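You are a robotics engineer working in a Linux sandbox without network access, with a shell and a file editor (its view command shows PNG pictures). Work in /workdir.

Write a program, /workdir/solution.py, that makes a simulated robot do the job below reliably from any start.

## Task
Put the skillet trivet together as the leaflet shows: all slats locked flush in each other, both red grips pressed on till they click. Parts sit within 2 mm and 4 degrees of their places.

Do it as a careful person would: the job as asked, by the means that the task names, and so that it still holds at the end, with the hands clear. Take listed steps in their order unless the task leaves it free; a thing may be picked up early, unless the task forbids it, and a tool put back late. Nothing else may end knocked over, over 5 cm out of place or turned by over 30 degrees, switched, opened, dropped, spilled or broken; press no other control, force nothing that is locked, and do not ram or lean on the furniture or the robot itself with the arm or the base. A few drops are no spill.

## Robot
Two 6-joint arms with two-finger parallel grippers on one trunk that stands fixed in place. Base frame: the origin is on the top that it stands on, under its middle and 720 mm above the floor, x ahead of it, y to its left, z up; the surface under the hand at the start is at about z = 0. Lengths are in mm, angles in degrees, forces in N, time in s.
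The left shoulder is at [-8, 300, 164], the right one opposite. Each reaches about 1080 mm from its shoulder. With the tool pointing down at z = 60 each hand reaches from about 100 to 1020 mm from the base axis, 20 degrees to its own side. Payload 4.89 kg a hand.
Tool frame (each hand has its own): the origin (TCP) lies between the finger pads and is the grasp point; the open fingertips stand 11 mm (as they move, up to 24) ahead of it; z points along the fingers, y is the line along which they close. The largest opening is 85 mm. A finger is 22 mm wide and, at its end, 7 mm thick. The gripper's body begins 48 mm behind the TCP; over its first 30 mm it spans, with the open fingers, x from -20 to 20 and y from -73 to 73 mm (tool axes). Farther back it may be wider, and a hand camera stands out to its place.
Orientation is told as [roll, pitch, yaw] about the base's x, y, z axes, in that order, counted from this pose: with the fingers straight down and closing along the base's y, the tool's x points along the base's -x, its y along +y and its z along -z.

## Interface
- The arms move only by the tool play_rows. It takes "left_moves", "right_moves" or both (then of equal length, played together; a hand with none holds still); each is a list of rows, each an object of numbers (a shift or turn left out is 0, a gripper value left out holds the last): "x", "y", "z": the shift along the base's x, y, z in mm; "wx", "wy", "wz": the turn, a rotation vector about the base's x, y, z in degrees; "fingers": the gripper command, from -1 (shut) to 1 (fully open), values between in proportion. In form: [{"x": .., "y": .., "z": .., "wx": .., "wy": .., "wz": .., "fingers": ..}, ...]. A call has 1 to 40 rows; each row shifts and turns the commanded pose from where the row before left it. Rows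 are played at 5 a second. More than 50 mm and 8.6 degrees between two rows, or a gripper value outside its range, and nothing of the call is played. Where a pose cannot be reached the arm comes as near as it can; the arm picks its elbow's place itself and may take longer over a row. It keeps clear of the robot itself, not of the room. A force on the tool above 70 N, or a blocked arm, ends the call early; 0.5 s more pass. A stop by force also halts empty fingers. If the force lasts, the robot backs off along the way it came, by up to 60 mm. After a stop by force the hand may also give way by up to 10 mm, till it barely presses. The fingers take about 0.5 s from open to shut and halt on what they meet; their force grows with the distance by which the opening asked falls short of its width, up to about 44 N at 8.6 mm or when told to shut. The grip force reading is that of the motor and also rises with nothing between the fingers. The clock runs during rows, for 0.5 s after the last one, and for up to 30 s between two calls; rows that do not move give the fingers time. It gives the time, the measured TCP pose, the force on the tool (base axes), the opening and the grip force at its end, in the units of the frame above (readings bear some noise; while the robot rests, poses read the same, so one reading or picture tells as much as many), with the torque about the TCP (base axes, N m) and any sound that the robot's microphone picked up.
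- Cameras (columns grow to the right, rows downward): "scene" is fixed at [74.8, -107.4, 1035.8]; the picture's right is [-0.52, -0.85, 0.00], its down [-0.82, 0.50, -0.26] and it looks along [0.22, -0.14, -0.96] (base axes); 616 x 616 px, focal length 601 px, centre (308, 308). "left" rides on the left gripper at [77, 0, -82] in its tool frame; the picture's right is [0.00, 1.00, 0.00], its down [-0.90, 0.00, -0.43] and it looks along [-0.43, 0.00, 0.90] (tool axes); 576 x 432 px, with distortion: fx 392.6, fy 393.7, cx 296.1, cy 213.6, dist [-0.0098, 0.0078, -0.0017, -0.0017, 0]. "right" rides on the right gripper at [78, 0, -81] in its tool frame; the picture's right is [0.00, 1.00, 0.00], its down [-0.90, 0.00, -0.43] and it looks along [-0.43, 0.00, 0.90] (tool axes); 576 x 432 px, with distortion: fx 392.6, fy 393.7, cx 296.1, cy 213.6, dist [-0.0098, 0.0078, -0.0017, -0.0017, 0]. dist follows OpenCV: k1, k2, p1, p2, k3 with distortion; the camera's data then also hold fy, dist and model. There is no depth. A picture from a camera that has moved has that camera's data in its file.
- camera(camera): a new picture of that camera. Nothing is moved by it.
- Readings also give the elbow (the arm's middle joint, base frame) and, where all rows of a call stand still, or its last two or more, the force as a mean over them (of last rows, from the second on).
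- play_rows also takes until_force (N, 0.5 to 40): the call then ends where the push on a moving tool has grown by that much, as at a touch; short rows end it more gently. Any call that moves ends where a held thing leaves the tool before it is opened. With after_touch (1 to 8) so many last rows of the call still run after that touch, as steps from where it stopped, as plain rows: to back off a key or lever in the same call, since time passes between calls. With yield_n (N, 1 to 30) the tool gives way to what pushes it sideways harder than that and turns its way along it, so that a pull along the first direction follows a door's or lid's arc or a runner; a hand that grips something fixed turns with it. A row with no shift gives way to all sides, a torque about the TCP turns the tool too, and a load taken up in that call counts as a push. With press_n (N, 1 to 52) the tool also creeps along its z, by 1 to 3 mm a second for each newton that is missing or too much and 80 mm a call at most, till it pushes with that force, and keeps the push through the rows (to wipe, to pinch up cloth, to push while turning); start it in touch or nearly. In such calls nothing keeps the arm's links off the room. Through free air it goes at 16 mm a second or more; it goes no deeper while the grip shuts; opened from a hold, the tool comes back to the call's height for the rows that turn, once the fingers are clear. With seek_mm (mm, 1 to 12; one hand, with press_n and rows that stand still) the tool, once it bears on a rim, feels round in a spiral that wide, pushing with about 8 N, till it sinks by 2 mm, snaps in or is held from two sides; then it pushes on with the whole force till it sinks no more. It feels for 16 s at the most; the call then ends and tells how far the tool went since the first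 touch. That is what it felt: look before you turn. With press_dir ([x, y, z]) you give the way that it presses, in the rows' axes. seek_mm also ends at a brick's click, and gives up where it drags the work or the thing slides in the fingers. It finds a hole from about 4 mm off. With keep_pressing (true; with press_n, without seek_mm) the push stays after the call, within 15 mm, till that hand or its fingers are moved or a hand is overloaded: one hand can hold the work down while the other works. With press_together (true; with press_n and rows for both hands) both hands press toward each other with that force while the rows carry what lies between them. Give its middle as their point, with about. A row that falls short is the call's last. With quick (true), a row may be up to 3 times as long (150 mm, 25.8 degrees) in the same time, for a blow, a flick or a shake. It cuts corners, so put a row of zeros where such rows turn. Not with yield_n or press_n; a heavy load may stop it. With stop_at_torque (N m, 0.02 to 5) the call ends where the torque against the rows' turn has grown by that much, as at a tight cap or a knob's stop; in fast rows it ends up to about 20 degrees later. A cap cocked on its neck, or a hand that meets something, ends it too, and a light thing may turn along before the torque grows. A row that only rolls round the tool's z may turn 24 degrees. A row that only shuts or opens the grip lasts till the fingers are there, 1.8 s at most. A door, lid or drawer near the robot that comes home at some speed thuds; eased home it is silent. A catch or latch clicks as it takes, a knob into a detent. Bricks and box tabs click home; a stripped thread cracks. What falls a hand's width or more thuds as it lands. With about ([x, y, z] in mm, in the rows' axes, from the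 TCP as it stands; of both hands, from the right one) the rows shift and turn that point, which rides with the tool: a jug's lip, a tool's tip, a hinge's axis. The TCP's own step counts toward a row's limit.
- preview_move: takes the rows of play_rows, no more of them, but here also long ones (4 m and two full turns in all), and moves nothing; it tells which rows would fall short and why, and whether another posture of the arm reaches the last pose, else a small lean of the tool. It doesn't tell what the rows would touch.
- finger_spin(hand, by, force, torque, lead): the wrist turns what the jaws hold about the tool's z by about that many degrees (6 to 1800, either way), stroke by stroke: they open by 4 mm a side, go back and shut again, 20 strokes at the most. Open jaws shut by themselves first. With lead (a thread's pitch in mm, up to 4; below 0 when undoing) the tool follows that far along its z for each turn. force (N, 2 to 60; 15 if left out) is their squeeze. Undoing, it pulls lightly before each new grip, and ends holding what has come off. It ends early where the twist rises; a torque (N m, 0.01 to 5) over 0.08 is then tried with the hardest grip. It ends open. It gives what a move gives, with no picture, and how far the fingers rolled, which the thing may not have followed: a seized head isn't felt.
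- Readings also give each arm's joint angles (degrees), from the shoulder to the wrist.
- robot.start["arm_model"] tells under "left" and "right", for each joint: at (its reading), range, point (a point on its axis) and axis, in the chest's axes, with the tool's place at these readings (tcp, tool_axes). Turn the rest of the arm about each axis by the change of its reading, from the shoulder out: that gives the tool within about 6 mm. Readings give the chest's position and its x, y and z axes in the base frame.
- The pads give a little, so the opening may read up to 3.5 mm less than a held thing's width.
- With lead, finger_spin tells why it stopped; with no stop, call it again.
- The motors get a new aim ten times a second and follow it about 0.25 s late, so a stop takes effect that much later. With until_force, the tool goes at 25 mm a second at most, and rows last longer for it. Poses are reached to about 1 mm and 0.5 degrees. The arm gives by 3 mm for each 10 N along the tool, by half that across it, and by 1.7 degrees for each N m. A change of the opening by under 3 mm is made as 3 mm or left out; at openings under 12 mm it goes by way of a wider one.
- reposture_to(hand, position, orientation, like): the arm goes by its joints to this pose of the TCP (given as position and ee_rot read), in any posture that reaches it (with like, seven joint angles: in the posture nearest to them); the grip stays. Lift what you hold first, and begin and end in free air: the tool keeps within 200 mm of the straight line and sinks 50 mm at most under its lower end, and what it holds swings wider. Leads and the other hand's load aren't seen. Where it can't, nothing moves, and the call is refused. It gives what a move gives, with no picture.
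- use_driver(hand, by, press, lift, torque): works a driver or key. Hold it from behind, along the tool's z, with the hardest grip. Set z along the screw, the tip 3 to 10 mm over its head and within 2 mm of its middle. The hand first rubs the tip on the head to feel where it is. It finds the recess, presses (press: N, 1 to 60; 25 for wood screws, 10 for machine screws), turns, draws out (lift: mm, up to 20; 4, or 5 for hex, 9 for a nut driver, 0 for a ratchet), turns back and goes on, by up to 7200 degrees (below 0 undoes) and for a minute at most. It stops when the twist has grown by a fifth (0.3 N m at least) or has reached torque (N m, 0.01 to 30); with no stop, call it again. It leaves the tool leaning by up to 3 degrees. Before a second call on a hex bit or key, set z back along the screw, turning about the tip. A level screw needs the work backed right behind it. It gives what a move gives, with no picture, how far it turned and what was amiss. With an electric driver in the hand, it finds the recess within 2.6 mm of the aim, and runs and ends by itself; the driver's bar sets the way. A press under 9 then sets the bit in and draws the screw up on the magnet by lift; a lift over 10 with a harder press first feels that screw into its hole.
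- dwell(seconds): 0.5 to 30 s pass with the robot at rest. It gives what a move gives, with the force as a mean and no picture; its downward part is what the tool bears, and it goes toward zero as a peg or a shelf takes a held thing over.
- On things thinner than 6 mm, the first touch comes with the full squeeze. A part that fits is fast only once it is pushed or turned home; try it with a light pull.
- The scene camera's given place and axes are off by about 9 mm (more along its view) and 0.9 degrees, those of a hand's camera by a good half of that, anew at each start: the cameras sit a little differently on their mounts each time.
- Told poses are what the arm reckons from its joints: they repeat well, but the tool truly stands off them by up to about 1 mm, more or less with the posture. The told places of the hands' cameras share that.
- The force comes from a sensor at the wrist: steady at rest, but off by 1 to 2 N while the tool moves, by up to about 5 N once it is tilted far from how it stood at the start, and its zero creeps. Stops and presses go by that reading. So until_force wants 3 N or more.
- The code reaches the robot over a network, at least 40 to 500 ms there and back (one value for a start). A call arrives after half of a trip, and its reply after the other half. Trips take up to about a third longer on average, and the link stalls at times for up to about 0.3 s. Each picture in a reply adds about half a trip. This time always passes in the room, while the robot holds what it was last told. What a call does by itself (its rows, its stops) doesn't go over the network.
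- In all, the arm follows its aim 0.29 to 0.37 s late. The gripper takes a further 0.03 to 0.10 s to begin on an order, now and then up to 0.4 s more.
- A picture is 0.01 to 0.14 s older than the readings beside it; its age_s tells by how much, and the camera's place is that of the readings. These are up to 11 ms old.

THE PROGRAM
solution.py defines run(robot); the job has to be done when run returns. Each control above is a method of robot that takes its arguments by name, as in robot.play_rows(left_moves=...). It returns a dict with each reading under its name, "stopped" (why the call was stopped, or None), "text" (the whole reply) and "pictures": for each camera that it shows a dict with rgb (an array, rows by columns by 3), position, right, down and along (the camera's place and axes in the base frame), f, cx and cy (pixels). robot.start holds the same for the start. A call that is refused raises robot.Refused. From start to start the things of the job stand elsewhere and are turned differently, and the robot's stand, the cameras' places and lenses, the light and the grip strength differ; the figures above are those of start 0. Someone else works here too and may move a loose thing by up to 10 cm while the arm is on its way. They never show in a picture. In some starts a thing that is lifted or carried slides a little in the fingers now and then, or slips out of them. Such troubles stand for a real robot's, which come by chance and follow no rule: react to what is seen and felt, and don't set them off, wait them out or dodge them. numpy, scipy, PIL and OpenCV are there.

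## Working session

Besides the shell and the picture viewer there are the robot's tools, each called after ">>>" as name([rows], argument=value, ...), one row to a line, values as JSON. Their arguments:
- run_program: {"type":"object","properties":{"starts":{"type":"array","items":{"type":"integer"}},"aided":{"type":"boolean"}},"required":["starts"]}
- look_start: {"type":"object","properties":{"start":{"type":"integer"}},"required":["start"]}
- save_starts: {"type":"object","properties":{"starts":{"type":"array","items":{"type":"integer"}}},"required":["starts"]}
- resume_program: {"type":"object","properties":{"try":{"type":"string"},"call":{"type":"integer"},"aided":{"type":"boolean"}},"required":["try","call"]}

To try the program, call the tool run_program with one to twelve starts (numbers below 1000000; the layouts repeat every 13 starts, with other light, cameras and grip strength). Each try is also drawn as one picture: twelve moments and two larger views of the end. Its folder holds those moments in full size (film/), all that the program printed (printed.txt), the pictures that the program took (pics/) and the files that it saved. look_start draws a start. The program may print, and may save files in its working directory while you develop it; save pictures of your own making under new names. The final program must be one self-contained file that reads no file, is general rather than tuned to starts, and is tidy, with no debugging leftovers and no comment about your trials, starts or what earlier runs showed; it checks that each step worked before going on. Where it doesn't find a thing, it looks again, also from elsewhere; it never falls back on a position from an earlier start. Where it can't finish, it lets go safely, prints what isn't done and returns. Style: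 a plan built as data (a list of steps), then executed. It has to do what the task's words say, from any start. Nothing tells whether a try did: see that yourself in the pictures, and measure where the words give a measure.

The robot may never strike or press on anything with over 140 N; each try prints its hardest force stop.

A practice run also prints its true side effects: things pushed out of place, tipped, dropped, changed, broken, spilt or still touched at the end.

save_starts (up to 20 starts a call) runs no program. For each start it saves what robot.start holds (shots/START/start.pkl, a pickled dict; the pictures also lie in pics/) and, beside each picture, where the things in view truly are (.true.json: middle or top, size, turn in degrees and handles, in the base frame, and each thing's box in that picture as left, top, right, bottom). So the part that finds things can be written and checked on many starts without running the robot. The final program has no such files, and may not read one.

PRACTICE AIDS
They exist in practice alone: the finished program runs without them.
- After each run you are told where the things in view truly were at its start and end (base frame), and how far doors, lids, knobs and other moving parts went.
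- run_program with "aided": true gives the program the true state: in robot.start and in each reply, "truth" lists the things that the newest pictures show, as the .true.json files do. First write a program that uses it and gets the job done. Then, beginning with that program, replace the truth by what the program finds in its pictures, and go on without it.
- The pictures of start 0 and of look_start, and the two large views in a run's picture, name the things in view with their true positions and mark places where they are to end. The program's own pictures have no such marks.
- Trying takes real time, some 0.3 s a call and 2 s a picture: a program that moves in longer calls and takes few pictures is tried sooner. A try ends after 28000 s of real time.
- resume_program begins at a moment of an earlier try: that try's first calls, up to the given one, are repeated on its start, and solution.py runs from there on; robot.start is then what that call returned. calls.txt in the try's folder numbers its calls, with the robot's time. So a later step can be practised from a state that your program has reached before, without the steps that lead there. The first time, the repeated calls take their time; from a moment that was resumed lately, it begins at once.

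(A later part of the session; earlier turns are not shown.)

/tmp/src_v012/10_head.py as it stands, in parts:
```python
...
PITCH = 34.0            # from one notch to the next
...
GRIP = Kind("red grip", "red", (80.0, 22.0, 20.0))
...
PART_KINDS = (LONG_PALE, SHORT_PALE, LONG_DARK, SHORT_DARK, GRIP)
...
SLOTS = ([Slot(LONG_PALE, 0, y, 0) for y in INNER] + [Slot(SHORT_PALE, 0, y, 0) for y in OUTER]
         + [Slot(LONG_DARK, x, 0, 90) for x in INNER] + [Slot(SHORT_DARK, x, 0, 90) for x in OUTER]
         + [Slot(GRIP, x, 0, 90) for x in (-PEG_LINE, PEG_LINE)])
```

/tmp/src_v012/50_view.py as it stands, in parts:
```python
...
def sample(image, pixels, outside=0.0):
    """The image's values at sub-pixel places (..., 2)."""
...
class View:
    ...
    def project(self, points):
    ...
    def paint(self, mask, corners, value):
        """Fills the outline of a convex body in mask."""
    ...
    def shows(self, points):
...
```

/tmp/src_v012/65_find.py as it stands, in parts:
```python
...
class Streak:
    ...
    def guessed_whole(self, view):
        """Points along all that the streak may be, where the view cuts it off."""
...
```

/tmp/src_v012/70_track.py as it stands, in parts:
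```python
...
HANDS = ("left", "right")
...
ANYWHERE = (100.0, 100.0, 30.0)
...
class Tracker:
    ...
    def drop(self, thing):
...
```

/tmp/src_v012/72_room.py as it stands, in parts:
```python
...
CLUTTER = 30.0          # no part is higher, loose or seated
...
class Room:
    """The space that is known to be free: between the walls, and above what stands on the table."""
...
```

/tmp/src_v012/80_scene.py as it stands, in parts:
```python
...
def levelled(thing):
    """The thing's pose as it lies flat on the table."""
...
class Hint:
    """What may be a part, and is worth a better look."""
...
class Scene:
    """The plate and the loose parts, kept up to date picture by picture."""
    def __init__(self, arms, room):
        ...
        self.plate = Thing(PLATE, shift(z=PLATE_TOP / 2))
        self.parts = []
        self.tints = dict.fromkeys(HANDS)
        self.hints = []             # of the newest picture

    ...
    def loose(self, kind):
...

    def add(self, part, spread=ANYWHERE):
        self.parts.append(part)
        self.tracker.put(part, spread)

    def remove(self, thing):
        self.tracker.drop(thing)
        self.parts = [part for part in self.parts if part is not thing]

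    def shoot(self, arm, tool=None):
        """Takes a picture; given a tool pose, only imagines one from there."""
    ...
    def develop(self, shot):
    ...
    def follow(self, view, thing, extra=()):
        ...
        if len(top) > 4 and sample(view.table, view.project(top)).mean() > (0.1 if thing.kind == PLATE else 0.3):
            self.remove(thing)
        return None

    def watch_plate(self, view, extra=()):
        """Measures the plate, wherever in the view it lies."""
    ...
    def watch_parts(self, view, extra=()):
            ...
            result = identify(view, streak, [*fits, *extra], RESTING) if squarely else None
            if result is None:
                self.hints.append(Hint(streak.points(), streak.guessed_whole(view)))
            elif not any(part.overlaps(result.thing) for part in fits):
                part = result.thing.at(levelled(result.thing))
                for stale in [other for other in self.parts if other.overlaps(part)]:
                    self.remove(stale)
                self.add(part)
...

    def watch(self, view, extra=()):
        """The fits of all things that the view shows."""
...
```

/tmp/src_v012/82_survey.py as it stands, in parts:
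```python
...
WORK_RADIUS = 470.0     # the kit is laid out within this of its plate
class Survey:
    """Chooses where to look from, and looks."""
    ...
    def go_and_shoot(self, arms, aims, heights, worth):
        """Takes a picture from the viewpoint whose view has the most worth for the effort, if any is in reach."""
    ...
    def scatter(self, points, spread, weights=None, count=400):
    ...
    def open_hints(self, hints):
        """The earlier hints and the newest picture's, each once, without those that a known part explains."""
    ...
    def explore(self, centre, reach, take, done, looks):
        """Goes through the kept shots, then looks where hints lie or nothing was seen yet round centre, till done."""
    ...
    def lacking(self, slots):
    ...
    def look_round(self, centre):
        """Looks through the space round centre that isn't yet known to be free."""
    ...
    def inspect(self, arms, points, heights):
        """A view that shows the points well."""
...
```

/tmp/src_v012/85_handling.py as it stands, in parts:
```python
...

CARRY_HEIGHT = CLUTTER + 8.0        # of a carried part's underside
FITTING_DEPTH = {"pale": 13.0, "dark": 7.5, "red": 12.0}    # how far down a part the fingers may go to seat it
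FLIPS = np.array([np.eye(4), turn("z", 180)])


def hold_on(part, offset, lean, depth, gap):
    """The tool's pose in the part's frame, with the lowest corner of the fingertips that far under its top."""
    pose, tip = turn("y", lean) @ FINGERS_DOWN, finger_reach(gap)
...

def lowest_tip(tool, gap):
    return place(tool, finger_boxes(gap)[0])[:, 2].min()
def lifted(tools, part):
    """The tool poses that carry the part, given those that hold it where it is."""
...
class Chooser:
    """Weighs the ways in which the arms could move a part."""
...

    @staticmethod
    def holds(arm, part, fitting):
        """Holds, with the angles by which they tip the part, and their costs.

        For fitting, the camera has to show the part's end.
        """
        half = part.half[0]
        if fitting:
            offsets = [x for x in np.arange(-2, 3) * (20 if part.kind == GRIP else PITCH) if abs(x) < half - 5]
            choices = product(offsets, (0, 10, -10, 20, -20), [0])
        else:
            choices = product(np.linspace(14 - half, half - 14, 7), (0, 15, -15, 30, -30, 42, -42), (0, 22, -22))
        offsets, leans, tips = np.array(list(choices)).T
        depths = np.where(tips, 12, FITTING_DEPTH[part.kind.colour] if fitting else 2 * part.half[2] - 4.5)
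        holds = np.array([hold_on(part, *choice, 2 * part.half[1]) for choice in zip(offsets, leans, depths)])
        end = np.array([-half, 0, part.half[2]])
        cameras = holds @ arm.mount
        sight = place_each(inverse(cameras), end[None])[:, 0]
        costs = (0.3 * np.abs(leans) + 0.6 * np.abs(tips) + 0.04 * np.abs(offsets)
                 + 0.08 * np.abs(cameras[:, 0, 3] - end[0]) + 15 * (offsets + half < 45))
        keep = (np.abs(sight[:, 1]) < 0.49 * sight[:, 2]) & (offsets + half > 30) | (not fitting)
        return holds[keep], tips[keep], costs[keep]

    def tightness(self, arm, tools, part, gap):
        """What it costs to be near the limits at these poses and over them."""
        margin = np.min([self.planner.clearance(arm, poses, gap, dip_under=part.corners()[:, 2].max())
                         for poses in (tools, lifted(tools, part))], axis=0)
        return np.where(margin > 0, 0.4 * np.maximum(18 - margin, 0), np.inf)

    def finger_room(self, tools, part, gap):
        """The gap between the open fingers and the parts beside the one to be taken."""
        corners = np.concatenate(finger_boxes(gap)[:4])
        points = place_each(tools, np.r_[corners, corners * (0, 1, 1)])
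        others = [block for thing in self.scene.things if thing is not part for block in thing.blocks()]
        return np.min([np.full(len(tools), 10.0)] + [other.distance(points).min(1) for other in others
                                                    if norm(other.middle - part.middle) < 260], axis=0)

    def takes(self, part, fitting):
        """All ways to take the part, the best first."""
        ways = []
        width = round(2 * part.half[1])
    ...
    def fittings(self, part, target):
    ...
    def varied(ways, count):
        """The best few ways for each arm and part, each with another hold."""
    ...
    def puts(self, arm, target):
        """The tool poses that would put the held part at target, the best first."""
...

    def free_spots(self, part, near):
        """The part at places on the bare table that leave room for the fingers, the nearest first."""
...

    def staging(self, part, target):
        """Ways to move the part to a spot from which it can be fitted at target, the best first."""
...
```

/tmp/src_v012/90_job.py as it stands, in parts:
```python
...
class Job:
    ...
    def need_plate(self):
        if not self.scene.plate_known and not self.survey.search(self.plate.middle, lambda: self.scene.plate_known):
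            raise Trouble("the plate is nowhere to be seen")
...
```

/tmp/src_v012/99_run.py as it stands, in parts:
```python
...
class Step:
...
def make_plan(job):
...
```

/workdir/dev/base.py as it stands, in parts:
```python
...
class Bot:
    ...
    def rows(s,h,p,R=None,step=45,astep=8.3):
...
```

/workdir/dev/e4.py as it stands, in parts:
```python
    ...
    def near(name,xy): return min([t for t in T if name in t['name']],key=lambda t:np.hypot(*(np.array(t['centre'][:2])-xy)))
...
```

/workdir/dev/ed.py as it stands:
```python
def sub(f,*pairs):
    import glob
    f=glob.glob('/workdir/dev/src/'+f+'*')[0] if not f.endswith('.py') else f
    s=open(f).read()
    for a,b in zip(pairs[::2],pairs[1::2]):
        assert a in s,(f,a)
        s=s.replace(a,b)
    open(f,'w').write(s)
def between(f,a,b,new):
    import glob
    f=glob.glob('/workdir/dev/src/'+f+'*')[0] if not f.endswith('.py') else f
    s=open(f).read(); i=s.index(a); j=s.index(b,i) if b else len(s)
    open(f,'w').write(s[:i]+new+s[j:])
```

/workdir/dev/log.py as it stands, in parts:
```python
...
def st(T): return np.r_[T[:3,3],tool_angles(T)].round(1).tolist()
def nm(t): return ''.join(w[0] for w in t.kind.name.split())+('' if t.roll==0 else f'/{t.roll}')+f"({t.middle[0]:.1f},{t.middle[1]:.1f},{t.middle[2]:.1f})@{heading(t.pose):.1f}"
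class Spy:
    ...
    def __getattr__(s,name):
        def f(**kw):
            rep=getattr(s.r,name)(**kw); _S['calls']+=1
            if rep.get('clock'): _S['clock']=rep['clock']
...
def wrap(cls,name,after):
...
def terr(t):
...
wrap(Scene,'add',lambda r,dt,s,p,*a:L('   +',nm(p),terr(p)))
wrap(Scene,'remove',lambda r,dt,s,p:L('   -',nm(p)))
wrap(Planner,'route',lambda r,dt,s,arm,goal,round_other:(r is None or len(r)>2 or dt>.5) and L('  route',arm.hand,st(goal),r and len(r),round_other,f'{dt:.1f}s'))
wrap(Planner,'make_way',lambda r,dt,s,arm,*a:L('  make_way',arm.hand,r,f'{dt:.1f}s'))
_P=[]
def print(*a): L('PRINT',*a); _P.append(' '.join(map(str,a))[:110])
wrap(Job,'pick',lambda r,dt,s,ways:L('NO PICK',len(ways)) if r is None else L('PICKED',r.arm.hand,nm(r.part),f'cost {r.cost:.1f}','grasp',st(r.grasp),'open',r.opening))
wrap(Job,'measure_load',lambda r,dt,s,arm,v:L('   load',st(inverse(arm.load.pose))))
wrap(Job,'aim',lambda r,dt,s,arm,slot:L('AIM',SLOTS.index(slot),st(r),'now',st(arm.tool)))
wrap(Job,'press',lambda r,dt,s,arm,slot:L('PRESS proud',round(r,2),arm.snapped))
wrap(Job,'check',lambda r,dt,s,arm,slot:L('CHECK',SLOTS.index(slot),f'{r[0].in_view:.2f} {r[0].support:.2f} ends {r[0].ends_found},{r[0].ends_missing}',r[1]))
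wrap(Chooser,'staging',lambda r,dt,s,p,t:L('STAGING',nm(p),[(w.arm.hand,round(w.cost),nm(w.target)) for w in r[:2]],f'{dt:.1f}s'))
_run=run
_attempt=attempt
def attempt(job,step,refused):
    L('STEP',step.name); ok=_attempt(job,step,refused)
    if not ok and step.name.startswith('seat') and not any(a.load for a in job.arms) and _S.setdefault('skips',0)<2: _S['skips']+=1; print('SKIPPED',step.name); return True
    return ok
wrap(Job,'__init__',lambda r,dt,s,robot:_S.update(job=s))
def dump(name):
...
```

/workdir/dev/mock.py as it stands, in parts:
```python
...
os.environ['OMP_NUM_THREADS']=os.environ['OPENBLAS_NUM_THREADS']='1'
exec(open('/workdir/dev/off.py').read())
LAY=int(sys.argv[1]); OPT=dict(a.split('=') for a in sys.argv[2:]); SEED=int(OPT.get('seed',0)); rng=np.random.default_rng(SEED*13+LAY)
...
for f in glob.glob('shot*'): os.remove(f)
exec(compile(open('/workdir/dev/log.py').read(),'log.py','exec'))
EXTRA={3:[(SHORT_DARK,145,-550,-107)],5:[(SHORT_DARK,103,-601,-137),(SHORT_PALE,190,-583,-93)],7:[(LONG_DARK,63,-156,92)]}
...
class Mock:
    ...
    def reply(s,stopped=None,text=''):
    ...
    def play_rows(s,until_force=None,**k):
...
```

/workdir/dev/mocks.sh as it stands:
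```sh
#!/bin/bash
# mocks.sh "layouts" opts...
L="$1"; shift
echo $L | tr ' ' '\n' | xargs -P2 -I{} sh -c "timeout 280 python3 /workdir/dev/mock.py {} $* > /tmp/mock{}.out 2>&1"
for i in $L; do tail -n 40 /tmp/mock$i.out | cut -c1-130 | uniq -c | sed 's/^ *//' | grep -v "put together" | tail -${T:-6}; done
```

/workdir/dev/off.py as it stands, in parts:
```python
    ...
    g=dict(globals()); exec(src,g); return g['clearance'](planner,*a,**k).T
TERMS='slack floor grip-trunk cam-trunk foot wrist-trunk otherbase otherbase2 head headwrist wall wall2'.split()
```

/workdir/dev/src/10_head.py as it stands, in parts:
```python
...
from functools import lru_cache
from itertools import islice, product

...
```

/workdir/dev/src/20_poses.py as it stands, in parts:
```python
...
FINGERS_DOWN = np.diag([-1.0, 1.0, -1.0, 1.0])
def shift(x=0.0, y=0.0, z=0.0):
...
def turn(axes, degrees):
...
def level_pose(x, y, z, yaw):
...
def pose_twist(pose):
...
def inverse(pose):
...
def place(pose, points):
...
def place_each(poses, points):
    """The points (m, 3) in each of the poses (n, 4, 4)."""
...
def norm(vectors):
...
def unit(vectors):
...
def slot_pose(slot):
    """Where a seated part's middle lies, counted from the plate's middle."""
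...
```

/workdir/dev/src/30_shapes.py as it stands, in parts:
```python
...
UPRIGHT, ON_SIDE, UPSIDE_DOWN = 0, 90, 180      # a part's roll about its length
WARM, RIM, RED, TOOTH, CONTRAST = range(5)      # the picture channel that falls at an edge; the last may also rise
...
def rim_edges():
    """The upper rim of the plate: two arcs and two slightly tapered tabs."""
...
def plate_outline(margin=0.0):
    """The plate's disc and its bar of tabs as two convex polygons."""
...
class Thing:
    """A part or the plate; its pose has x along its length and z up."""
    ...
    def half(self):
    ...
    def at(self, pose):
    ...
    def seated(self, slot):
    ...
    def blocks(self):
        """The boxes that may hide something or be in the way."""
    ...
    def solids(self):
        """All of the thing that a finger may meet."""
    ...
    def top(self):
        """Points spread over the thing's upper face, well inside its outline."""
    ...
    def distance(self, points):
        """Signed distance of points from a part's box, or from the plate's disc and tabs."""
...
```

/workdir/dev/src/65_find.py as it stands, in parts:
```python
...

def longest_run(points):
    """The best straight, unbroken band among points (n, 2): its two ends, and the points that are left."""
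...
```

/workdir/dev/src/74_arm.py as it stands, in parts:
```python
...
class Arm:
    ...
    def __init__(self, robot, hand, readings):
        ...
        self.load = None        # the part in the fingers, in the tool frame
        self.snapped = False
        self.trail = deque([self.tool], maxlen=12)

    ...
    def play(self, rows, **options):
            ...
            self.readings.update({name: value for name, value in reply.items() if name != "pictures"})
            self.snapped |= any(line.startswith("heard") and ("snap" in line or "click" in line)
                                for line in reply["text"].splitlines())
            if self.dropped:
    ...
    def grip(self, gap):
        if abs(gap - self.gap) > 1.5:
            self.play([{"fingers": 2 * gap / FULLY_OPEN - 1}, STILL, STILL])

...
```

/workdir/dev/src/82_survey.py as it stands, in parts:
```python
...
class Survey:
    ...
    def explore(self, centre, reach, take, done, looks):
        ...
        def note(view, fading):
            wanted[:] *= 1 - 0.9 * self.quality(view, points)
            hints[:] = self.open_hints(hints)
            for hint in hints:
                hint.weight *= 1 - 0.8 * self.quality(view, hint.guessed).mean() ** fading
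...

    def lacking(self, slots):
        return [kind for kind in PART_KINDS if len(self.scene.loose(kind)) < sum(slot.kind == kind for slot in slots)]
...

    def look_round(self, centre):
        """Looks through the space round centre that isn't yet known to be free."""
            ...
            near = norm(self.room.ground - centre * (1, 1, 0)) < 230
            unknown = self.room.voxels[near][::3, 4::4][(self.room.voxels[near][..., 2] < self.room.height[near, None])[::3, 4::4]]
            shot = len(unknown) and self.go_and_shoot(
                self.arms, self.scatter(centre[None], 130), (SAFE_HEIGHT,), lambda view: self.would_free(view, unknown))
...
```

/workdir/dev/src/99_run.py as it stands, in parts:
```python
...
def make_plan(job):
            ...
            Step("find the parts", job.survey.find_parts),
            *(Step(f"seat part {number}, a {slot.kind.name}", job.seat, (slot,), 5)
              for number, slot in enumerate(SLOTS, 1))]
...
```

```bash
cd /workdir && cat > /tmp/e2.py <<'EOF'
exec(open('/workdir/dev/ed.py').read())
sub('74','''            self.play([{"fingers": 2 * gap / FULLY_OPEN - 1}, STILL, STILL])''','''            self.play([{"fingers": min(2 * gap / FULLY_OPEN - 1, 1.0)}, STILL, STILL])''')
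sub('65','''def longest_run(points):''','''def shows_holes(view, grip):
    """Whether the grip turns its two holes up."""
    around = np.radians(np.arange(0, 360, 45))
    ring = np.c_[np.cos(around), np.sin(around), 0 * around]
    holes = [[place(grip.pose, (way * PEG_SIDE, 0, grip.half[2]) + radius * ring) for radius in (1.5, 6.5)]
             for way in (-1, 1)]
    shades = [np.median(sample(view.channels[RED], view.project(hole)), axis=1)
              for hole in np.array(holes) if view.shows(hole).all()]
    return bool(shades) and all(inner < 0.75 * outer for inner, outer in shades)


def longest_run(points):''')
sub('80','''        self.parts = []
''','''        self.parts = []
        self.lost = []              # parts that have gone astray, where they were last
''',
'''    def add(self, part, spread=ANYWHERE):
        self.parts.append(part)
        self.tracker.put(part, spread)

    def remove(self, thing):
        self.tracker.drop(thing)
        self.parts = [part for part in self.parts if part is not thing]
''','''    def missing(self, kind):
        """How many parts of the kind aren't accounted for."""
        known = self.parts + self.plate.filled + [arm.load for arm in self.arms if arm.load is not None]
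        return sum(slot.kind == kind for slot in SLOTS) - sum(part.kind == kind for part in known)

    def lose(self, thing):
        """Takes the thing off the map."""
        self.tracker.drop(thing)
        self.parts = [part for part in self.parts if part is not thing]
        if sum(part.kind == thing.kind for part in self.lost) < self.missing(thing.kind):
            self.lost.append(thing)

    def regain(self, part):
        """Strikes off the lost part that this one may be."""
        alike = sorted((other for other in self.lost if other.kind == part.kind),
                       key=lambda other: norm(other.middle - part.middle))
        if alike and (len(alike) > self.missing(part.kind) or norm(alike[0].middle - part.middle) < 160):
            self.lost.remove(alike[0])

    def add(self, part, spread=ANYWHERE):
        self.parts.append(part)
        self.tracker.put(part, spread)
        self.regain(part)

    def fill(self, slot):
        self.plate.filled.append(slot)
        self.regain(self.plate.seated(slot))
''',
'            self.remove(thing)\n','            self.lose(thing)\n','self.remove(stale)','self.lose(stale)',
'''            if result is None:
                self.hints.append(Hint(streak.points(), streak.guessed_whole(view)))
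''','''            if result is None:
                self.hints.append(Hint(streak.points(), streak.guessed_whole(view)))
            elif self.plate_known and self.plate.distance(result.thing.top() * (1, 1, 0)).min() < 1:
                continue
''')
open('/workdir/dev/src/80_scene.py','a').write('''
    def shows_seated(self, view, slot):
        """Whether the view shows the slot's part in its place."""
        part = Thing(slot.kind, self.seen(view, self.plate) @ slot_pose(slot))
        result = fit(view, part, (1.5, 1.0, 0.4, 0.3, 0.3, 0.7))
        off = pose_twist(inverse(part.pose) @ result.thing.pose)
        return result.good and result.ends_found > 0 and norm(off[:2]) < 2 and abs(off[5]) < 2
''')
sub('82','''            hints[:] = self.open_hints(hints)
''','''            hints[:] = [hint for hint in self.open_hints(hints) if norm(hint.guessed - centre).min() < 1.4 * reach]
''')
between('82','    def lacking(self, slots):','    def look_round','''    def search_all(self, found):
        """Looks all round the plate, and tells whether that brought what was sought."""
        return self.explore(self.scene.plate.middle, WORK_RADIUS, self.take_all, found, 16)

    def find_parts(self):
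        self.search_all(lambda: all(self.scene.missing(kind) <= 0 for kind in PART_KINDS))

    def search_near(self, last_place, found):
        """Looks afresh round a lost thing's last place, and tells whether that brought it."""
        self.shots = []
        return self.explore(last_place, 170, self.take_all, found, 4)

''')
sub('82','''            unknown = self.room.voxels[near][::3, 4::4][(self.room.voxels[near][..., 2] < self.room.height[near, None])[::3, 4::4]]
''','''            columns = self.room.voxels[near][::3, 4::4]
            unknown = columns[columns[..., 2] < self.room.height[near][::3, None]]
''')
open('/workdir/dev/src/84_strays.py','w').write('''# ---------------------------------------------------------------- finding a part that doesn't lie flat on the table

VOXEL = 4.0


def colour_votes(view, colour, scene):
    """1 where a pixel has that colour, -1 where not, and 0 where the robot or a known part of that colour shows."""
    plate = np.zeros_like(view.clear)
    view.paint(plate, place(scene.plate.pose, plate_outline(-8)[0]), 1)
    bare = view.warmth[plate * view.clear > 0]
    warm = view.warmth > (np.percentile(bare, 15) + 0.2 if len(bare) > 2000 else 0.6)
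    hue = {"red": view.yellow < -0.13, "dark": np.abs(view.yellow + 0.03) < 0.1, "pale": view.yellow > 0.068}[colour]
    votes = np.where(ndimage.binary_opening(warm & hue, np.ones((4, 4))), 1, -1).astype(np.float32)
    for block in (block for thing in scene.things for block in thing.blocks() if block.kind.colour == colour):
        view.paint(votes, block.corners(2.0), 0)
    return votes * view.clear


def locate(views, lost, reach, scene):
    """The lost part where the views together show its colour, at any height and slant, or None."""
    low = np.r_[lost.middle[:2] - reach, -12]
    voxels = low + VOXEL * np.moveaxis(np.indices((int(2 * reach / VOXEL),) * 2 + (22,)), 0, -1)
    votes = np.array([sample(colour_votes(view, lost.kind.colour, scene), view.project(voxels)) for view in views])
    evidence = (votes + np.minimum(votes, 0)).sum(0) / np.maximum(np.abs(votes).sum(0), 0.6 * len(views))
    points = voxels[(evidence > 0.4) & ((votes > 0.5).sum(0) > 1)]
    if len(points) < 10:
        return None
    length = lost.kind.size[0] - 8

    def bears_out(middles, ways):
        line = middles[:, None] + ways[:, None] * np.linspace(-length / 2, length / 2, 40)[:, None]
        return ndimage.map_coordinates(evidence, np.moveaxis((line - low) / VOXEL, -1, 0), order=1, cval=-1).mean(1)

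    random = np.random.default_rng(3)
    first = points[random.integers(len(points), size=40000)]
    chords = points[random.integers(len(points), size=40000)] - first
    usable = (np.abs(norm(chords) - 0.65 * length) < 0.35 * length) & (np.abs(chords[:, 2]) < 0.45 * norm(chords))
    first, chords = first[usable][:6000], chords[usable][:6000]
    if not len(first):
        return None
    middles = first + chords / 2 + unit(chords) * random.uniform(-0.5, 0.5, (len(first), 1)) * (length - norm(chords))[:, None]
    best = bears_out(middles, unit(chords)).argmax()
    middle, way = middles[best], unit(chords[best])
    for _ in range(3):
        body = points[segment_distance(points[None], *(middle + [[-0.5], [0.5]] * way * length)[:, None])[0] < 17]
        if len(body) < 10:
            return None
        way = np.linalg.svd(body - body.mean(0), full_matrices=False)[2][0]
        middles = body.mean(0) + np.outer(np.arange(-40, 41), way)
        middle = middles[ndimage.gaussian_filter1d(bears_out(middles, way[None]), 3).argmax()]
    if bears_out(middle[None], way[None])[0] < 0.3:
        return None
    pose = shift(*middle) @ turn("ZY", np.degrees([np.arctan2(way[1], way[0]), -np.arcsin(way[2])]))
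    return Thing(lost.kind, pose, UPRIGHT if lost.kind == GRIP else ON_SIDE)


def find_stray(survey, lost):
    """Finds the lost part from the survey's last shots and from more that show it from its sides."""
    scene = survey.scene
    views = [scene.develop(shot) for shot in survey.shots]
    stray = views and locate(views, lost, 280, scene)
    for side in (-1, 1) if stray else ():
        def worth(view):
            aside = side * unit(view.eye - stray.middle) @ stray.pose[:3, 1]
            return view.shows(stray.top()).mean() ** 2 * np.exp(-((aside - 0.55) / 0.25) ** 2)

        shot = survey.go_and_shoot(survey.arms, survey.scatter(stray.middle[None], 70), (180, 230), worth)
        views += [scene.develop(shot)] if shot else []
    return locate(views, stray, 150, scene) if stray else None
''')
sub('85','CARRY_HEIGHT = CLUTTER + 8.0 ','CARRY_HEIGHT = CLUTTER + 16.0','"dark": 7.5','"dark": 13.0',
'''FLIPS = np.array([np.eye(4), turn("z", 180)])
''','''FLIPS = np.array([np.eye(4), turn("z", 180)])
QUARTER = turn("x", 90)             # from a part's frame to its frame once it is rolled back by a quarter turn
PASSING_PLAY = 30                   # by so much the fingers that take a part over are opened wider than it is
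PASSING_WAY = 80.0                  # from so far back they come
''',
'''def lowest_tip(tool, gap):''','''def touch_on(part, offset, lean):
    """The tool's pose in the part's frame, with the shut fingertips resting on its top at offset."""
    pose = turn("y", lean) @ FINGERS_DOWN
    return shift(*((offset, 0, part.half[2]) - place(pose, np.array([-11 * np.sign(lean), 0, finger_reach(0)])))) @ pose


def lowest_tip(tool, gap):''',
'''        margin = np.min([self.planner.clearance(arm, poses, gap, dip_under=part.corners()[:, 2].max())
                         for poses in (tools, lifted(tools, part))], axis=0)''',
'''        top = min(part.corners()[:, 2].max(), CLUTTER)
        margin = np.min([self.planner.clearance(arm, poses, gap, dip_under=top)
                         for poses in (tools, lifted(tools, part))], axis=0)''',
'''        """The gap between the open fingers and the parts beside the one to be taken."""
        corners = np.concatenate(finger_boxes(gap)[:4])
        points = place_each(tools, np.r_[corners, corners * (0, 1, 1)])
        others = [block for thing in self.scene.things if thing is not part for block in thing.blocks()]
        return np.min([np.full(len(tools), 10.0)] + [other.distance(points).min(1) for other in others
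                                                    if norm(other.middle - part.middle) < 260], axis=0)''',
'''        """The gap between the shutting fingers and the things beside the part to be taken."""
        corners = np.concatenate(finger_boxes(gap)[:4] + finger_boxes(2 * part.half[1])[:2])
        points = place_each(tools, np.r_[corners, corners * (0, 1, 1)])
        others = [solid for thing in self.scene.things if thing is not part for solid in thing.solids()]
        return np.min([np.full(len(tools), 10.0)] + [other.distance(points).min(1) for other in others
                                                    if other.distance(part.top()).min() < 70], axis=0)''')
between('85','    def free_spots(self, part, near):','    def staging','''    def presses(self, part):
        """Arms, each with a tool pose that sets its shut fingertips on the seated part, the best first."""
        offsets, leans = np.array(list(product(np.arange(-2, 3) * (7 if part.kind == GRIP else PITCH),
                                               (0, 12, -12, 24, -24)))).T
        touches = np.array([touch_on(part, *choice) for choice in zip(offsets, leans)])
        tools = (part.pose @ FLIPS[:, None] @ touches).reshape(-1, 4, 4)
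        choices = []
        for arm in self.arms:
            costs = (np.tile(0.4 * np.abs(leans) + 30 * np.abs(offsets) / part.half[0], 2)
                     + self.tightness(arm, tools, part, 0) + effort(arm, arm.tool, tools)[0])
            choices += [(costs[k], arm, tools[k]) for k in costs.argsort()[:4] if np.isfinite(costs[k])]
        return [choice[1:] for choice in sorted(choices, key=lambda choice: choice[0])]

    @staticmethod
    def patch(spot):
        """Points on the table that have to be free for a part to be set down there and taken again."""
        along = np.linspace(-12 - spot.half[0], spot.half[0] + 12, 25)
        return place(spot.pose, np.array(list(product(along, np.linspace(-30, 30, 7), [-spot.half[2]]))))

    def is_free(self, spot, part=None):
        """Whether nothing but that part is known to lie near the spot."""
        points = self.patch(spot)
        return (self.scene.room.bare(points)
                and self.scene.plate.distance(points).min() > (6 if self.scene.plate_known else 90)
                and all(other.distance(points).min() > 6 for other in self.scene.parts if other is not part))

    def free_spots(self, part, near):
        """The part at places on the bare table that leave room for the fingers, the nearest first."""
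        middles = self.scene.plate.middle[:2] + self.random.uniform(-WORK_RADIUS, WORK_RADIUS, (4000, 2))
        spots = (part.at(level_pose(x, y, part.half[2], self.random.uniform(-180, 180)))
                 for x, y in middles[norm(middles - near[:2]).argsort()])
        return (spot for spot in spots if self.is_free(spot, part))

''')
open('/workdir/dev/src/85_handling.py','a').write('''
    @staticmethod
    def counter_holds(part, grasp):
        """Holds on the part turned by a quarter that keep clear of a hand at grasp, and their costs, the best first."""
        turned = Thing(part.kind, np.eye(4), part.roll - 90)
        offsets, leans = np.array(list(product(np.linspace(12 - part.half[0], part.half[0] - 12, 9), (0, 25, -25)))).T
        holds = np.array([hold_on(turned, *choice, min(2 * turned.half[2] - 3, 16), 2 * turned.half[1])
                          for choice in zip(offsets, leans)])
        holds = (FLIPS[:, None] @ holds).reshape(-1, 4, 4)
        giving, taking = hand_spheres(2 * part.half[1] + 14), hand_spheres(2 * turned.half[1] + PASSING_PLAY)
        between = place_each(QUARTER @ holds, taking[:, :3])[:, :, None] - place(grasp, giving[:, :3])
        gaps = (norm(between) - taking[:, 3:] - giving[:, 3]).min((1, 2))
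        costs = np.tile(0.3 * np.abs(leans) + 0.05 * np.abs(offsets - grasp[0, 3]), 2) + 0.6 * np.maximum(35 - gaps, 0)
        order = [k for k in costs.argsort() if gaps[k] > 4]
        return holds[order], costs[order]

    def passes(self, part):
        """Ways to take the part so that the other hand can take it over, the best first."""
        ways = [(way, self.counter_holds(part, way.grasp)[1]) for way in self.takes(part, fitting=False)[:400]]
        return sorted((replace(way, cost=way.cost + costs[0]) for way, costs in ways if len(costs)),
                      key=lambda way: way.cost)

    def meetings(self, giver, taker):
        """Tool poses of the giver and the taker at which the held part can pass aslant between them, the best first."""
        grasp = inverse(giver.load.pose)
        holds, hold_costs = self.counter_holds(giver.load, grasp)
        places = np.array([level_pose(x, y, 80, yaw)
                           for x, y, yaw in product(range(200, 651, 75), range(-375, 376, 75), range(0, 360, 20))])
        givings = places @ turn("x", -45) @ grasp
        margins = self.planner.clearance(giver, givings, giver.gap, giver.load)
        costs = 0.2 * effort(giver, giver.tool, givings)[0] + 15 * (self.scene.plate.distance(places[:, :3, 3]) < 110)
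        choices = []
        for hold, hold_cost in zip(holds[:4], hold_costs):
            takings = places @ turn("x", 45) @ hold
            margin = np.min([margins] + [self.planner.clearance(taker, takings @ shift(z=-back), taker.gap)
                                         for back in (0, PASSING_WAY)], axis=0)
            choices += [(hold_cost + costs[k] + max(12 - margin[k], 0), givings[k], takings[k])
                        for k in np.flatnonzero(margin > 0)]
        for _, giving, taking in sorted(choices, key=lambda choice: choice[0]):
            rival = giver.spheres(giving[None], MOVING_LINKS)
            if (self.planner.apart(taker, (taking @ shift(z=-PASSING_WAY))[None], *rival)[0] > -6
                    and taker.links(taking).clearance(rival[0][None], rival[1])[0] > ARM_MARGIN):
                yield giving, taking
''')
open('/workdir/dev/src/88_handler.py','w').write('''# ---------------------------------------------------------------- moving loose parts

class Handler:
    """Takes parts up, carries them and sets them down."""

    def __init__(self, arms, planner, scene, survey):
        self.arms, self.planner, self.scene, self.survey = arms, planner, scene, survey
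        self.chooser = Chooser(arms, planner, scene)

    def look(self, arm):
        view = self.scene.develop(self.scene.shoot(arm))
        return view, self.scene.watch(view, arm.held(view.tool))

    def approach(self, ways, higher=0.0):
        """Brings an open hand over a part in the first of these ways that has a free route; returns that or None."""
        for way in self.chooser.varied(ways, 4):
            way.arm.grip(way.opening)
            take = way.take(way.part.pose)
            if self.planner.travel(way.arm, shift(z=higher) @ lifted(take, way.part), then=[take]):
                return way
        return None

    def grasp(self, way, part, deeper=0.0):
        """Takes the part from under the hand, and feels from its width whether it lay on its side."""
        arm, take = way.arm, way.take(part.pose)
        if arm.lower(take[2, 3] - deeper, force=8, step=5) > 3 + 2 * deeper:
            raise Trouble(f"the fingers met something beside the {part.kind.name}")
        arm.grip(0)
        as_upright, on_side = np.abs(arm.gap - np.array(part.kind.size[1:]))
        if min(as_upright, on_side) > 2.5:
            raise Trouble(f"the fingers didn't get hold of the {part.kind.name}")
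        roll = ON_SIDE if on_side < as_upright else UPRIGHT if part.roll == ON_SIDE else part.roll
        off = (inverse(take) @ arm.tool)[:3, 3] * (1, 0, 1)
        arm.load = Thing(part.kind, shift(*-off) @ inverse(way.grasp), roll)
        self.scene.regain(part)
        arm.rise(lifted(take, part)[2, 3])

    def pick(self, ways):
        """Takes a part up by sight in the first of these ways that has a free route; returns that or None."""
        way = self.approach(ways)
        if way is None:
            return None
        arm = way.arm
        view, fits = self.look(arm)
        if way.part not in fits:
            self.scene.lose(way.part)
            raise Trouble(f"the {way.part.kind.name} isn't where it lay")
        part = way.part.at(levelled(way.part.at(self.scene.seen(view, way.part))))
        if part.kind == GRIP and shows_holes(view, fits[way.part].thing):
            part.roll = UPSIDE_DOWN
        arm.settle(lifted(way.take(part.pose), part))
        self.scene.lose(way.part)
        self.grasp(way, part)
        return way

    def carry(self, arm, target):
        """Brings the held part over target, and tells whether that could be done."""
        return any(self.planner.travel(arm, lifted(put, target), then=[put]) for put in self.chooser.puts(arm, target))

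    @staticmethod
    def put_at(arm, pose):
        """The tool pose, near the present one, that would put the held part at pose."""
        tools = pose @ FLIPS @ inverse(arm.load.pose)
        return max(tools, key=lambda tool: tool[:3, 1] @ arm.tool[:3, 1])

    def let_go(self, arm):
        """Counts the arm's part as lost, till it is seen or put on the map again."""
        part, = arm.held(arm.tool)
        arm.load = None
        self.scene.lose(part)
        return part

    def release(self, arm, play):
        part = self.let_go(arm)
        arm.grip(2 * part.half[1] + play)
        arm.rise(arm.tool[2, 3] + CARRY_HEIGHT + 2 - lowest_tip(arm.tool, arm.gap))
        return part

    def looks_free(self, arm, spot):
        """Whether a picture from over the spot shows nothing in the way there."""
        view, _ = self.look(arm)
        view.paint(view.clear, arm.held(view.tool)[0].corners(9), 0)
        points = self.chooser.patch(spot)
        warm = view.shows(points) & (sample(view.warmth, view.project(points)) > 0.33)
        return self.chooser.is_free(spot) and warm.sum() < 3

    def set_down(self, arm, spots=(), known=True):
        """Puts the held part on the first of these spots, or else on the nearest, that is free and in reach.

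        Unless it is known how the part will lie, it is left to be looked for.
        """
        part, = arm.held(arm.tool)
        tried, spot = [], part.at(levelled(part))
        for other in chain(spots, islice(self.chooser.free_spots(part, part.middle), 150)):
            if len(tried) < 5 and all(norm(other.middle - earlier.middle) > 70 for earlier in tried) and self.carry(arm, other):
                tried.append(spot := other)
                if self.looks_free(arm, spot):
                    break
        short = arm.lower(self.put_at(arm, spot.pose)[2, 3] - (1.5 if known else 7), force=12)
        part = self.release(arm, 14)
        if known and short < 6:
            self.scene.add(part.at(levelled(part)), (3, 3, 2))

    def stage(self, part, target):
        """Moves the part to a spot from which it can be fitted at target, and tells whether there was a way."""
        ways = self.chooser.staging(part, target)
        way = self.pick(ways)
        if way is not None:
            spots = dict.fromkeys(other.target for other in [way] + ways)
            self.set_down(way.arm, spots if way.arm.load.roll == part.roll else ())
        return way is not None

    def clear_away(self, part):
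        """Moves the part to a free spot, and tells whether there was a way."""
        way = self.pick(self.chooser.takes(part, fitting=False))
        if way is not None:
            self.set_down(way.arm, (spot for spot in islice(self.chooser.free_spots(way.arm.load, part.middle), 150)
                                    if norm(spot.middle - part.middle) > 60))
        return way is not None

    def hand_over(self, giver):
        """Passes the held part aslant to the other hand, which turns it by a quarter; returns that arm."""
        taker, turned = self.planner.other(giver), Thing(giver.load.kind, np.eye(4), (giver.load.roll - 90) % 360)
        opening = 2 * turned.half[1] + PASSING_PLAY
        taker.grip(opening)
        for giving, taking in islice(self.chooser.meetings(giver, taker), 0, 30, 6):
            ready = taking @ shift(z=-PASSING_WAY)
            if self.planner.travel(giver, giving) and self.planner.thread(taker, ready) and taker.reaches(taking):
                break
        else:
            raise Trouble("the hands can't meet")
        try:
            taker.settle(ready)
            taker.feel((taking - taker.tool)[:3, 3], force=8, step=4)
            taker.grip(0)
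            if abs(taker.gap - 2 * turned.half[1]) > 2.5:
                raise Trouble(f"the {taker.hand} hand didn't get hold of the {turned.kind.name}")
        except Trouble:
            taker.grip(opening)
            taker.move(ready, CARRYING)
            raise
        pose = inverse(taker.tool) @ giver.tool @ giver.load.pose @ QUARTER
        pose[1, 3] = 0
        giver.load, taker.load = None, turned.at(pose)
        giver.grip(giver.gap + 14)
        giver.move(giver.tool @ shift(z=-PASSING_WAY), 15)
        return taker

    def turn_over(self, part):
        """Rolls a part that has toppled back by a quarter turn, and tells whether there was a way."""
        way = self.pick(self.chooser.passes(part))
        if way is not None:
            arm = self.hand_over(way.arm) if way.arm.load.roll != UPRIGHT else way.arm
            self.set_down(arm, known=part.kind == GRIP)
        return way is not None

    def rescue(self, stray):
        """Moves a part that lies aslant, on the plate or hard by another one to a free spot."""
        way = self.approach(self.chooser.takes(stray, fitting=False), higher=45)
        if way is not None:
            way.arm.settle(shift(z=45) @ lifted(way.take(stray.pose), stray))
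            self.grasp(way, stray, deeper=3)
            self.set_down(way.arm, known=False)
        elif not any(self.clear_away(part) for part in list(self.scene.parts) if part.distance(stray.top()).min() < 25):
            raise Trouble(f"the fingers can't get at the fallen {stray.kind.name}")

    def gather(self):
        """Finds each part that has gone astray, and sees that it lies flat and free on the table."""
        for _ in range(8):
            if not self.scene.lost:
                return
            lost = self.scene.lost[0]

            def found():
                return lost not in self.scene.lost

            if not self.survey.search_near(lost.middle, found):
                stray = find_stray(self.survey, lost)
                if stray is not None:
                    self.rescue(stray)
                elif not self.survey.search_all(found):
                    self.scene.lost.remove(lost)

    def recover(self):
        """Gets both hands empty, out of any contact and clear of each other."""
        for arm in self.arms:
            if arm.dropped:
                self.let_go(arm)
            if arm.load is None and arm.gap > 3 and lowest_tip(arm.tool, arm.gap) < CARRY_HEIGHT:
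                arm.grip(arm.gap + 6)
            lowest = min([lowest_tip(arm.tool, arm.gap)] + [part.corners()[:, 2].min() for part in arm.held(arm.tool)])
            arm.rise(arm.tool[2, 3] - lowest + CARRY_HEIGHT + (40 if arm.load is None else 0))
        for arm in self.arms:
            if arm.load is not None:
                self.set_down(arm, known=arm.load.kind == GRIP)
        self.planner.part_arms()
''')
open('/workdir/dev/src/90_job.py','w').write('''# ---------------------------------------------------------------- putting the trivet together

NUDGE = (1.5, 1.5, 0.7)     # by how much fitting a part may shift the plate
FLUSH = 2.0                 # a seated part's top is felt within this of its height
DOWNWARD = [0.0, 0.0, -1.0]


class Job:
    """The robot's skills for this job. Each raises Trouble where it didn't work, and can then be begun again."""

    def __init__(self, robot):
        readings = dict(robot.start)
        self.arms = [Arm(robot, hand, readings) for hand in HANDS]
        room = Room(self.arms)
        self.planner, self.scene = Planner(self.arms, room), Scene(self.arms, room)
        self.survey = Survey(self.arms, self.planner, self.scene)
        self.handler = Handler(self.arms, self.planner, self.scene, self.survey)
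        self.chooser, self.plate = self.handler.chooser, self.scene.plate

    def need(self, name, last_place, found):
        """Looks for a thing unless it is found already."""
        if not (found() or self.survey.search_near(last_place, found) or self.survey.search_all(found)):
            raise Trouble(f"no {name} is to be seen")

    def need_plate(self):
        self.need("plate", self.plate.middle, lambda: self.scene.plate_known)

    def fetch(self, slot):
        """Gets a part for the slot into a hand that can fit it, by way of a free spot if need be."""
        for _ in range(6):
            self.handler.gather()
            self.need_plate()
            self.need(slot.kind.name, self.plate.middle, lambda: self.scene.loose(slot.kind))
            target, parts = self.plate.seated(slot), self.scene.loose(slot.kind)
            upright = [part for part in parts if part.roll == UPRIGHT]
            way = self.handler.pick(sorted((way for part in upright for way in self.chooser.fittings(part, target)),
                                           key=lambda way: way.cost))
            if way is not None and way.arm.load.roll == UPRIGHT:
                return way.arm
            if way is not None:
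                self.handler.set_down(way.arm, known=slot.kind == GRIP)
            elif not (any(self.handler.stage(part, target) for part in upright)
                      or any(self.handler.turn_over(part) for part in parts if part not in upright)
                      or any(self.handler.clear_away(part) for part in parts)):
                self.survey.look_round(parts[0].middle)
                break
        raise Trouble(f"no arm can bring a {slot.kind.name} to its place")

    def aim(self, arm, slot):
        """Lines the held part up over its slot by sight, and returns the tool pose that seats it."""
        seen_from_afar = lined_up = False
        for _ in range(5):
            if not lined_up and not self.handler.carry(arm, self.plate.seated(slot)):
                raise Trouble("the slot is out of this arm's reach")
            view = self.scene.develop(self.scene.shoot(arm))
            if self.scene.watch_plate(view, arm.held(view.tool)) or seen_from_afar and self.scene.plate_known:
                target = Thing(slot.kind, self.scene.seen(view, self.plate) @ slot_pose(slot))
                put = self.handler.put_at(arm, target.pose)
                error = step_between(arm.tool, lifted(put, target))
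                if norm(error[:3]) < 5 and norm(error[3:]) < 3:
                    arm.settle(lifted(put, target))
                    return put
            else:
                view = self.survey.inspect([arm], place(self.plate.pose, rim_edges().points[::6]), (150, 200))
                seen_from_afar = self.scene.watch_plate(view, arm.held(view.tool)) is not None
                if not seen_from_afar:
                    self.scene.lose(self.plate)
                    raise Trouble("the plate isn't where it lay")
        raise Trouble(f"the {slot.kind.name} doesn't line up with its slot")

    def insert(self, arm, slot):
        """Lowers the held part into its slot as far as the fingers can follow, and lets go."""
        put = self.aim(arm, slot)
        depth = put[2, 3] + (CLUTTER + 1 - lowest_tip(put, arm.gap) if slot.kind.colour == "dark" else -1.5)
        arm.snapped = False
        short = arm.lower(depth, force=12)
        self.scene.tracker.put(self.plate, NUDGE)
        if short > (6.5 if slot.kind == GRIP else 5.0):
            raise Trouble(f"the {slot.kind.name} didn't go into its slot")
        self.handler.release(arm, 10)

    def press(self, slot):
        """Presses the part home with shut fingers; returns the arm that did if it is felt to be flush, else None."""
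        part = self.plate.seated(slot)
        for arm, touch in self.chooser.presses(part):
            arm.grip(0)
            if self.planner.travel(arm, shift(z=19) @ touch, then=[touch]):
                break
        else:
            raise Trouble(f"no hand can get to the {slot.kind.name}")
        for force in (20, 40) if slot.kind == GRIP else (15,):
            arm.lower(touch[2, 3] - 20, force, step=2)
            if arm.snapped:
                break
        if slot.kind == GRIP and not arm.snapped:
            arm.play([STILL] * 15, press_n=52, press_dir=DOWNWARD)
        for steps in (3, 6):
            if slot.kind.colour == "dark" and 6 < arm.tool[2, 3] - touch[2, 3] < 14:
                strokes = np.outer([1.5] * steps + [-1.5] * 2 * steps + [1.5] * steps, part.pose[:3, 0])
                arm.play(list(map(as_row, strokes)), press_n=6, press_dir=DOWNWARD)
                arm.lower(touch[2, 3] - 20, 10, step=2)
        proud = arm.tool[2, 3] - touch[2, 3]
        arm.rise(touch[2, 3] + max(proud, 0) + 30)
        self.scene.tracker.put(self.plate, NUDGE)
        return arm if -2 * FLUSH < proud < FLUSH else None

    def doubtful(self, slots, arms):
        """Those of the slots that no picture shows with the part in its place."""
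        for _ in range(3):
            if slots:
                parts = [self.plate.seated(slot) for slot in slots]
                rim = place(self.plate.pose, rim_edges().points[::6])
                view = self.survey.inspect(arms, np.concatenate([rim] + [part.top() for part in parts]), (180, 230))
                if self.plate in self.scene.watch(view, [part for part, slot in zip(parts, slots)
                                                         if slot not in self.plate.filled]):
                    slots = [slot for slot in slots if not self.scene.shows_seated(view, slot)]
        return slots

    def seat(self, slot):
        """Gets a part into the slot and makes sure that it is home."""
        self.need_plate()
        target = self.plate.seated(slot)
        left_there = any(part.kind == slot.kind and norm(part.middle - target.middle) < 45 for part in self.scene.lost)
        seen = left_there and not self.doubtful([slot], self.arms)
        if not seen:
            self.insert(self.fetch(slot), slot)
        arm = self.press(slot)
        if arm is None or not (seen or slot.kind == GRIP and arm.snapped) and self.doubtful([slot], [arm]):
            self.handler.gather()
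            raise Trouble(f"the {slot.kind.name} isn't flush in its slot")
        self.scene.fill(slot)

    def look_over(self):
        """Makes sure that the upper parts are all in their places, and takes the hands away."""
        self.need_plate()
        slots = self.doubtful([slot for slot in SLOTS if slot.kind.colour != "pale"], self.arms)
        self.planner.part_arms()
        if slots:
            raise Trouble("not seen in place: " + ", ".join(slot.kind.name for slot in slots))
''')
sub('90','''        seen_from_afar = lined_up = False
''','''        seen_from_afar = False
''','if not lined_up and not self','if not self')
sub('10','import islice, product','import chain, islice, product')
between('99','            *(Step(f"seat part',None,'''            *(Step(f"seat part {number}, a {slot.kind.name}", job.seat, (slot,), 9)
              for number, slot in enumerate(SLOTS, 1)),
            Step("look the trivet over", job.look_over)]


def attempt(job, step, refused):
    """Does the step, beginning again after any trouble, and tells whether it worked."""
    for tried in range(step.tries):
        try:
            if tried:
                job.handler.recover()
            step.action(*step.arguments)
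            return True
        except (Trouble, refused) as trouble:
            print(f"{step.name}: {trouble}")
    return False


def run(robot):
    job = Job(robot)
    plan = make_plan(job)
    for done, step in enumerate(plan):
        if not attempt(job, step, robot.Refused):
            attempt(job, Step("let go and take the hands away", job.handler.recover), robot.Refused)
            print("Not done:", "; ".join(left.name for left in plan[done:]))
            return
    print("The trivet is put together.")
''')
EOF
python3 /tmp/e2.py
python3 -m pyflakes --version 2>&1 | head -1; python3 --version
```

```text
python3.13: No module named pyflakes
Python 3.13.15
```

```bash
cd /workdir && cat > /tmp/e3.py <<'EOF'
exec(open('/workdir/dev/ed.py').read())
sub('74','''        self.snapped = False
''','','''            self.snapped |= any(line.startswith("heard") and ("snap" in line or "click" in line)
                                for line in reply["text"].splitlines())''','''            self.readings["snapped"] |= any(line.startswith("heard") and ("snap" in line or "click" in line)
                                            for line in reply["text"].splitlines())''')
sub('90','''        readings = dict(robot.start)
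        self.arms = [Arm(robot, hand, readings) for hand in HANDS]''','''        self.readings = dict(robot.start, snapped=False)
        self.arms = [Arm(robot, hand, self.readings) for hand in HANDS]''',
'arm.snapped','self.readings["snapped"]',
'''        if arm is None or not (seen or slot.kind == GRIP and self.readings["snapped"]) and self.doubtful([slot], [arm]):
''','''        heard, self.readings["snapped"] = self.readings["snapped"] and slot.kind == GRIP, False
        if arm is None or not (seen or heard) and self.doubtful([slot], [arm]):
''',
'''        for _ in range(6):
            self.handler.gather()''','''        for tried in range(6):
            self.handler.gather()''',
'''                      or any(self.handler.clear_away(part) for part in parts)):
                self.survey.look_round(parts[0].middle)
                break
''','''                      or tried % 2 and any(self.handler.clear_away(part) for part in parts)):
                self.survey.look_round(parts[0].middle)
''')
sub('88','(40 if arm.load is None else 0))','(40 if arm.load is None else 15))')
L='/workdir/dev/log.py'
sub(L,"wrap(Scene,'remove',lambda r,dt,s,p:L('   -',nm(p)))","wrap(Scene,'lose',lambda r,dt,s,p:L('   -',nm(p),'lost',len(s.lost)))",
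"wrap(Planner,'make_way',lambda r,dt,s,arm,*a:L('  make_way',arm.hand,r,f'{dt:.1f}s'))","wrap(Planner,'park',lambda r,dt,s,arm,*a:L('  park',arm.hand,r,f'{dt:.1f}s'))",
"wrap(Job,'pick',","wrap(Handler,'pick',")
between(L,"wrap(Job,'measure_load'","wrap(Job,'aim'",'')
between(L,"wrap(Job,'press'","wrap(Chooser,'staging'",'''wrap(Job,'press',lambda r,dt,s,slot:L('PRESS',r and r.hand,s.readings['snapped']))
def _seated(r,dt,s,view,slot):
    part=Thing(slot.kind,s.seen(view,s.plate)@slot_pose(slot)); f=fit(view,part,(1.5,1.0,0.4,0.3,0.3,0.7))
    L('CHECK',SLOTS.index(slot),bool(r),f'{f.in_view:.2f} {f.support:.2f} ends {f.ends_found},{f.ends_missing}',pose_twist(inverse(part.pose)@f.thing.pose))
wrap(Scene,'shows_seated',_seated)
for _n in 'set_down hand_over turn_over rescue clear_away looks_free recover'.split():
    wrap(Handler,_n,lambda r,dt,s,*a,_n=_n,**k:L(_n.upper(),r if isinstance(r,(bool,np.bool_)) else '',f'{dt:.1f}s'))
_locate=locate
def locate(views,lost,*a):
    t=time.process_time(); r=_locate(views,lost,*a); L('LOCATE',len(views),nm(lost),'->',r and (nm(r),round(np.degrees(np.arcsin(r.pose[2,0])),1),terr(r)),f'{time.process_time()-t:.1f}s'); return r
''')
between(L,"_attempt=attempt","wrap(Job,'__init__'",'''_attempt=attempt
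def attempt(job,step,refused):
    L('STEP',step.name); _S['step']=step.name; ok=_attempt(job,step,refused)
    return ok
''')
sub(L,"rep=getattr(s.r,name)(**kw); _S['calls']+=1","rep=_S['hook'](s.r,name,kw) if _S.get('hook') else getattr(s.r,name)(**kw); _S['calls']+=1")
open('/workdir/dev/inject.py','w').write('''# ---- dev only: drops a carried part on purpose, to try the recovery
def _hook(r,name,kw):
    h='left' if 'left_moves' in kw else 'right'; rows=kw.get(h+'_moves',[]); j=_S['job']; arm=j.arms[HANDS.index(h)]
    mode=_S.get('armed')
    if name!='play_rows' or not mode or arm.load is None or len(rows)<6 or len(kw)>1: return getattr(r,name)(**kw)
    path=arm.held(arm.tool)[0].middle+np.cumsum([[q.get(a,0) for a in 'xyz'] for q in rows],0); d=norm((path-j.plate.middle)[:,:2])
    k=np.flatnonzero(d<mode)
    if not len(k): return r.play_rows(**kw)
    k=max(min(k[0]-1,len(rows)-4),1); rows=[dict(q) for q in rows[:k+3]]; rows[k]['fingers']=0.2; rows+=[{'x':0.},{'x':0.},{'z':40.},{'x':0.},{'fingers':-1.},{'x':0.},{'x':0.}]
    _S['armed']=None; L('INJECTED DROP',nm(arm.held(arm.tool)[0])); rep=r.play_rows(**{h+'_moves':rows[:40]}); rep['stopped']='stopped: the held thing left the tool'; return rep
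_S['hook']=_hook
_aim=Job.aim
def aim(s,arm,slot):
    _S['armed']=INJECT.pop(SLOTS.index(slot),None)
    try: return _aim(s,arm,slot)
    finally: _S['armed']=None
Job.aim=aim
INJECT={1:90,3:600,5:90,7:110,9:600,11:90,12:600}
''')
sub('/workdir/dev/off.py',"TERMS='slack floor grip-trunk cam-trunk","TERMS='slack floor trunk cam-forearm")
EOF
python3 /tmp/e3.py && export OMP_NUM_THREADS=1 && time T=4 dev/mocks.sh "0 3"
```

```text
1   File "log.py", line 49, in <lambda>
1     poly(place(s.plate.pose,np.array([(-157.5,-43.7,z),(-120,-49,z),(120,-49,z),(157.5,-43.7,z),(157.5,43.7,z),(120,49,z),(-120,49
1                                                                                                                    ^^^^^^^^^^^^
1 ValueError: The truth value of an array with more than one element is ambiguous. Use a.any() or a.all()
1   File "log.py", line 49, in <lambda>
1     poly(place(s.plate.pose,np.array([(-157.5,-43.7,z),(-120,-49,z),(120,-49,z),(157.5,-43.7,z),(157.5,43.7,z),(120,49,z),(-120,49
1                                                                                                                    ^^^^^^^^^^^^
1 ValueError: The truth value of an array with more than one element is ambiguous. Use a.any() or a.all()
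real	0m8.585s
user	0m9.639s
sys	0m0.852s
```

```bash
cd /workdir && python3 - <<'EOF'
exec(open('/workdir/dev/ed.py').read())
sub('/workdir/dev/log.py',"st(goal),r and len(r),round_other","st(goal),None if r is None else len(r),round_other")
EOF
export OMP_NUM_THREADS=1 && time T=4 dev/mocks.sh "0 3"
```

```text
1 9 troubles; ["seat part 8, a long dark slat: the long dark slat isn't where it lay", 'Not done: seat part 8, a long dark slat; sea
1 RESULT 0 seated 7 clock 425 moved 0
1 RESULT 3 seated 14 clock 597 moved 0
real	0m55.139s
user	1m42.935s
sys	0m2.008s
```

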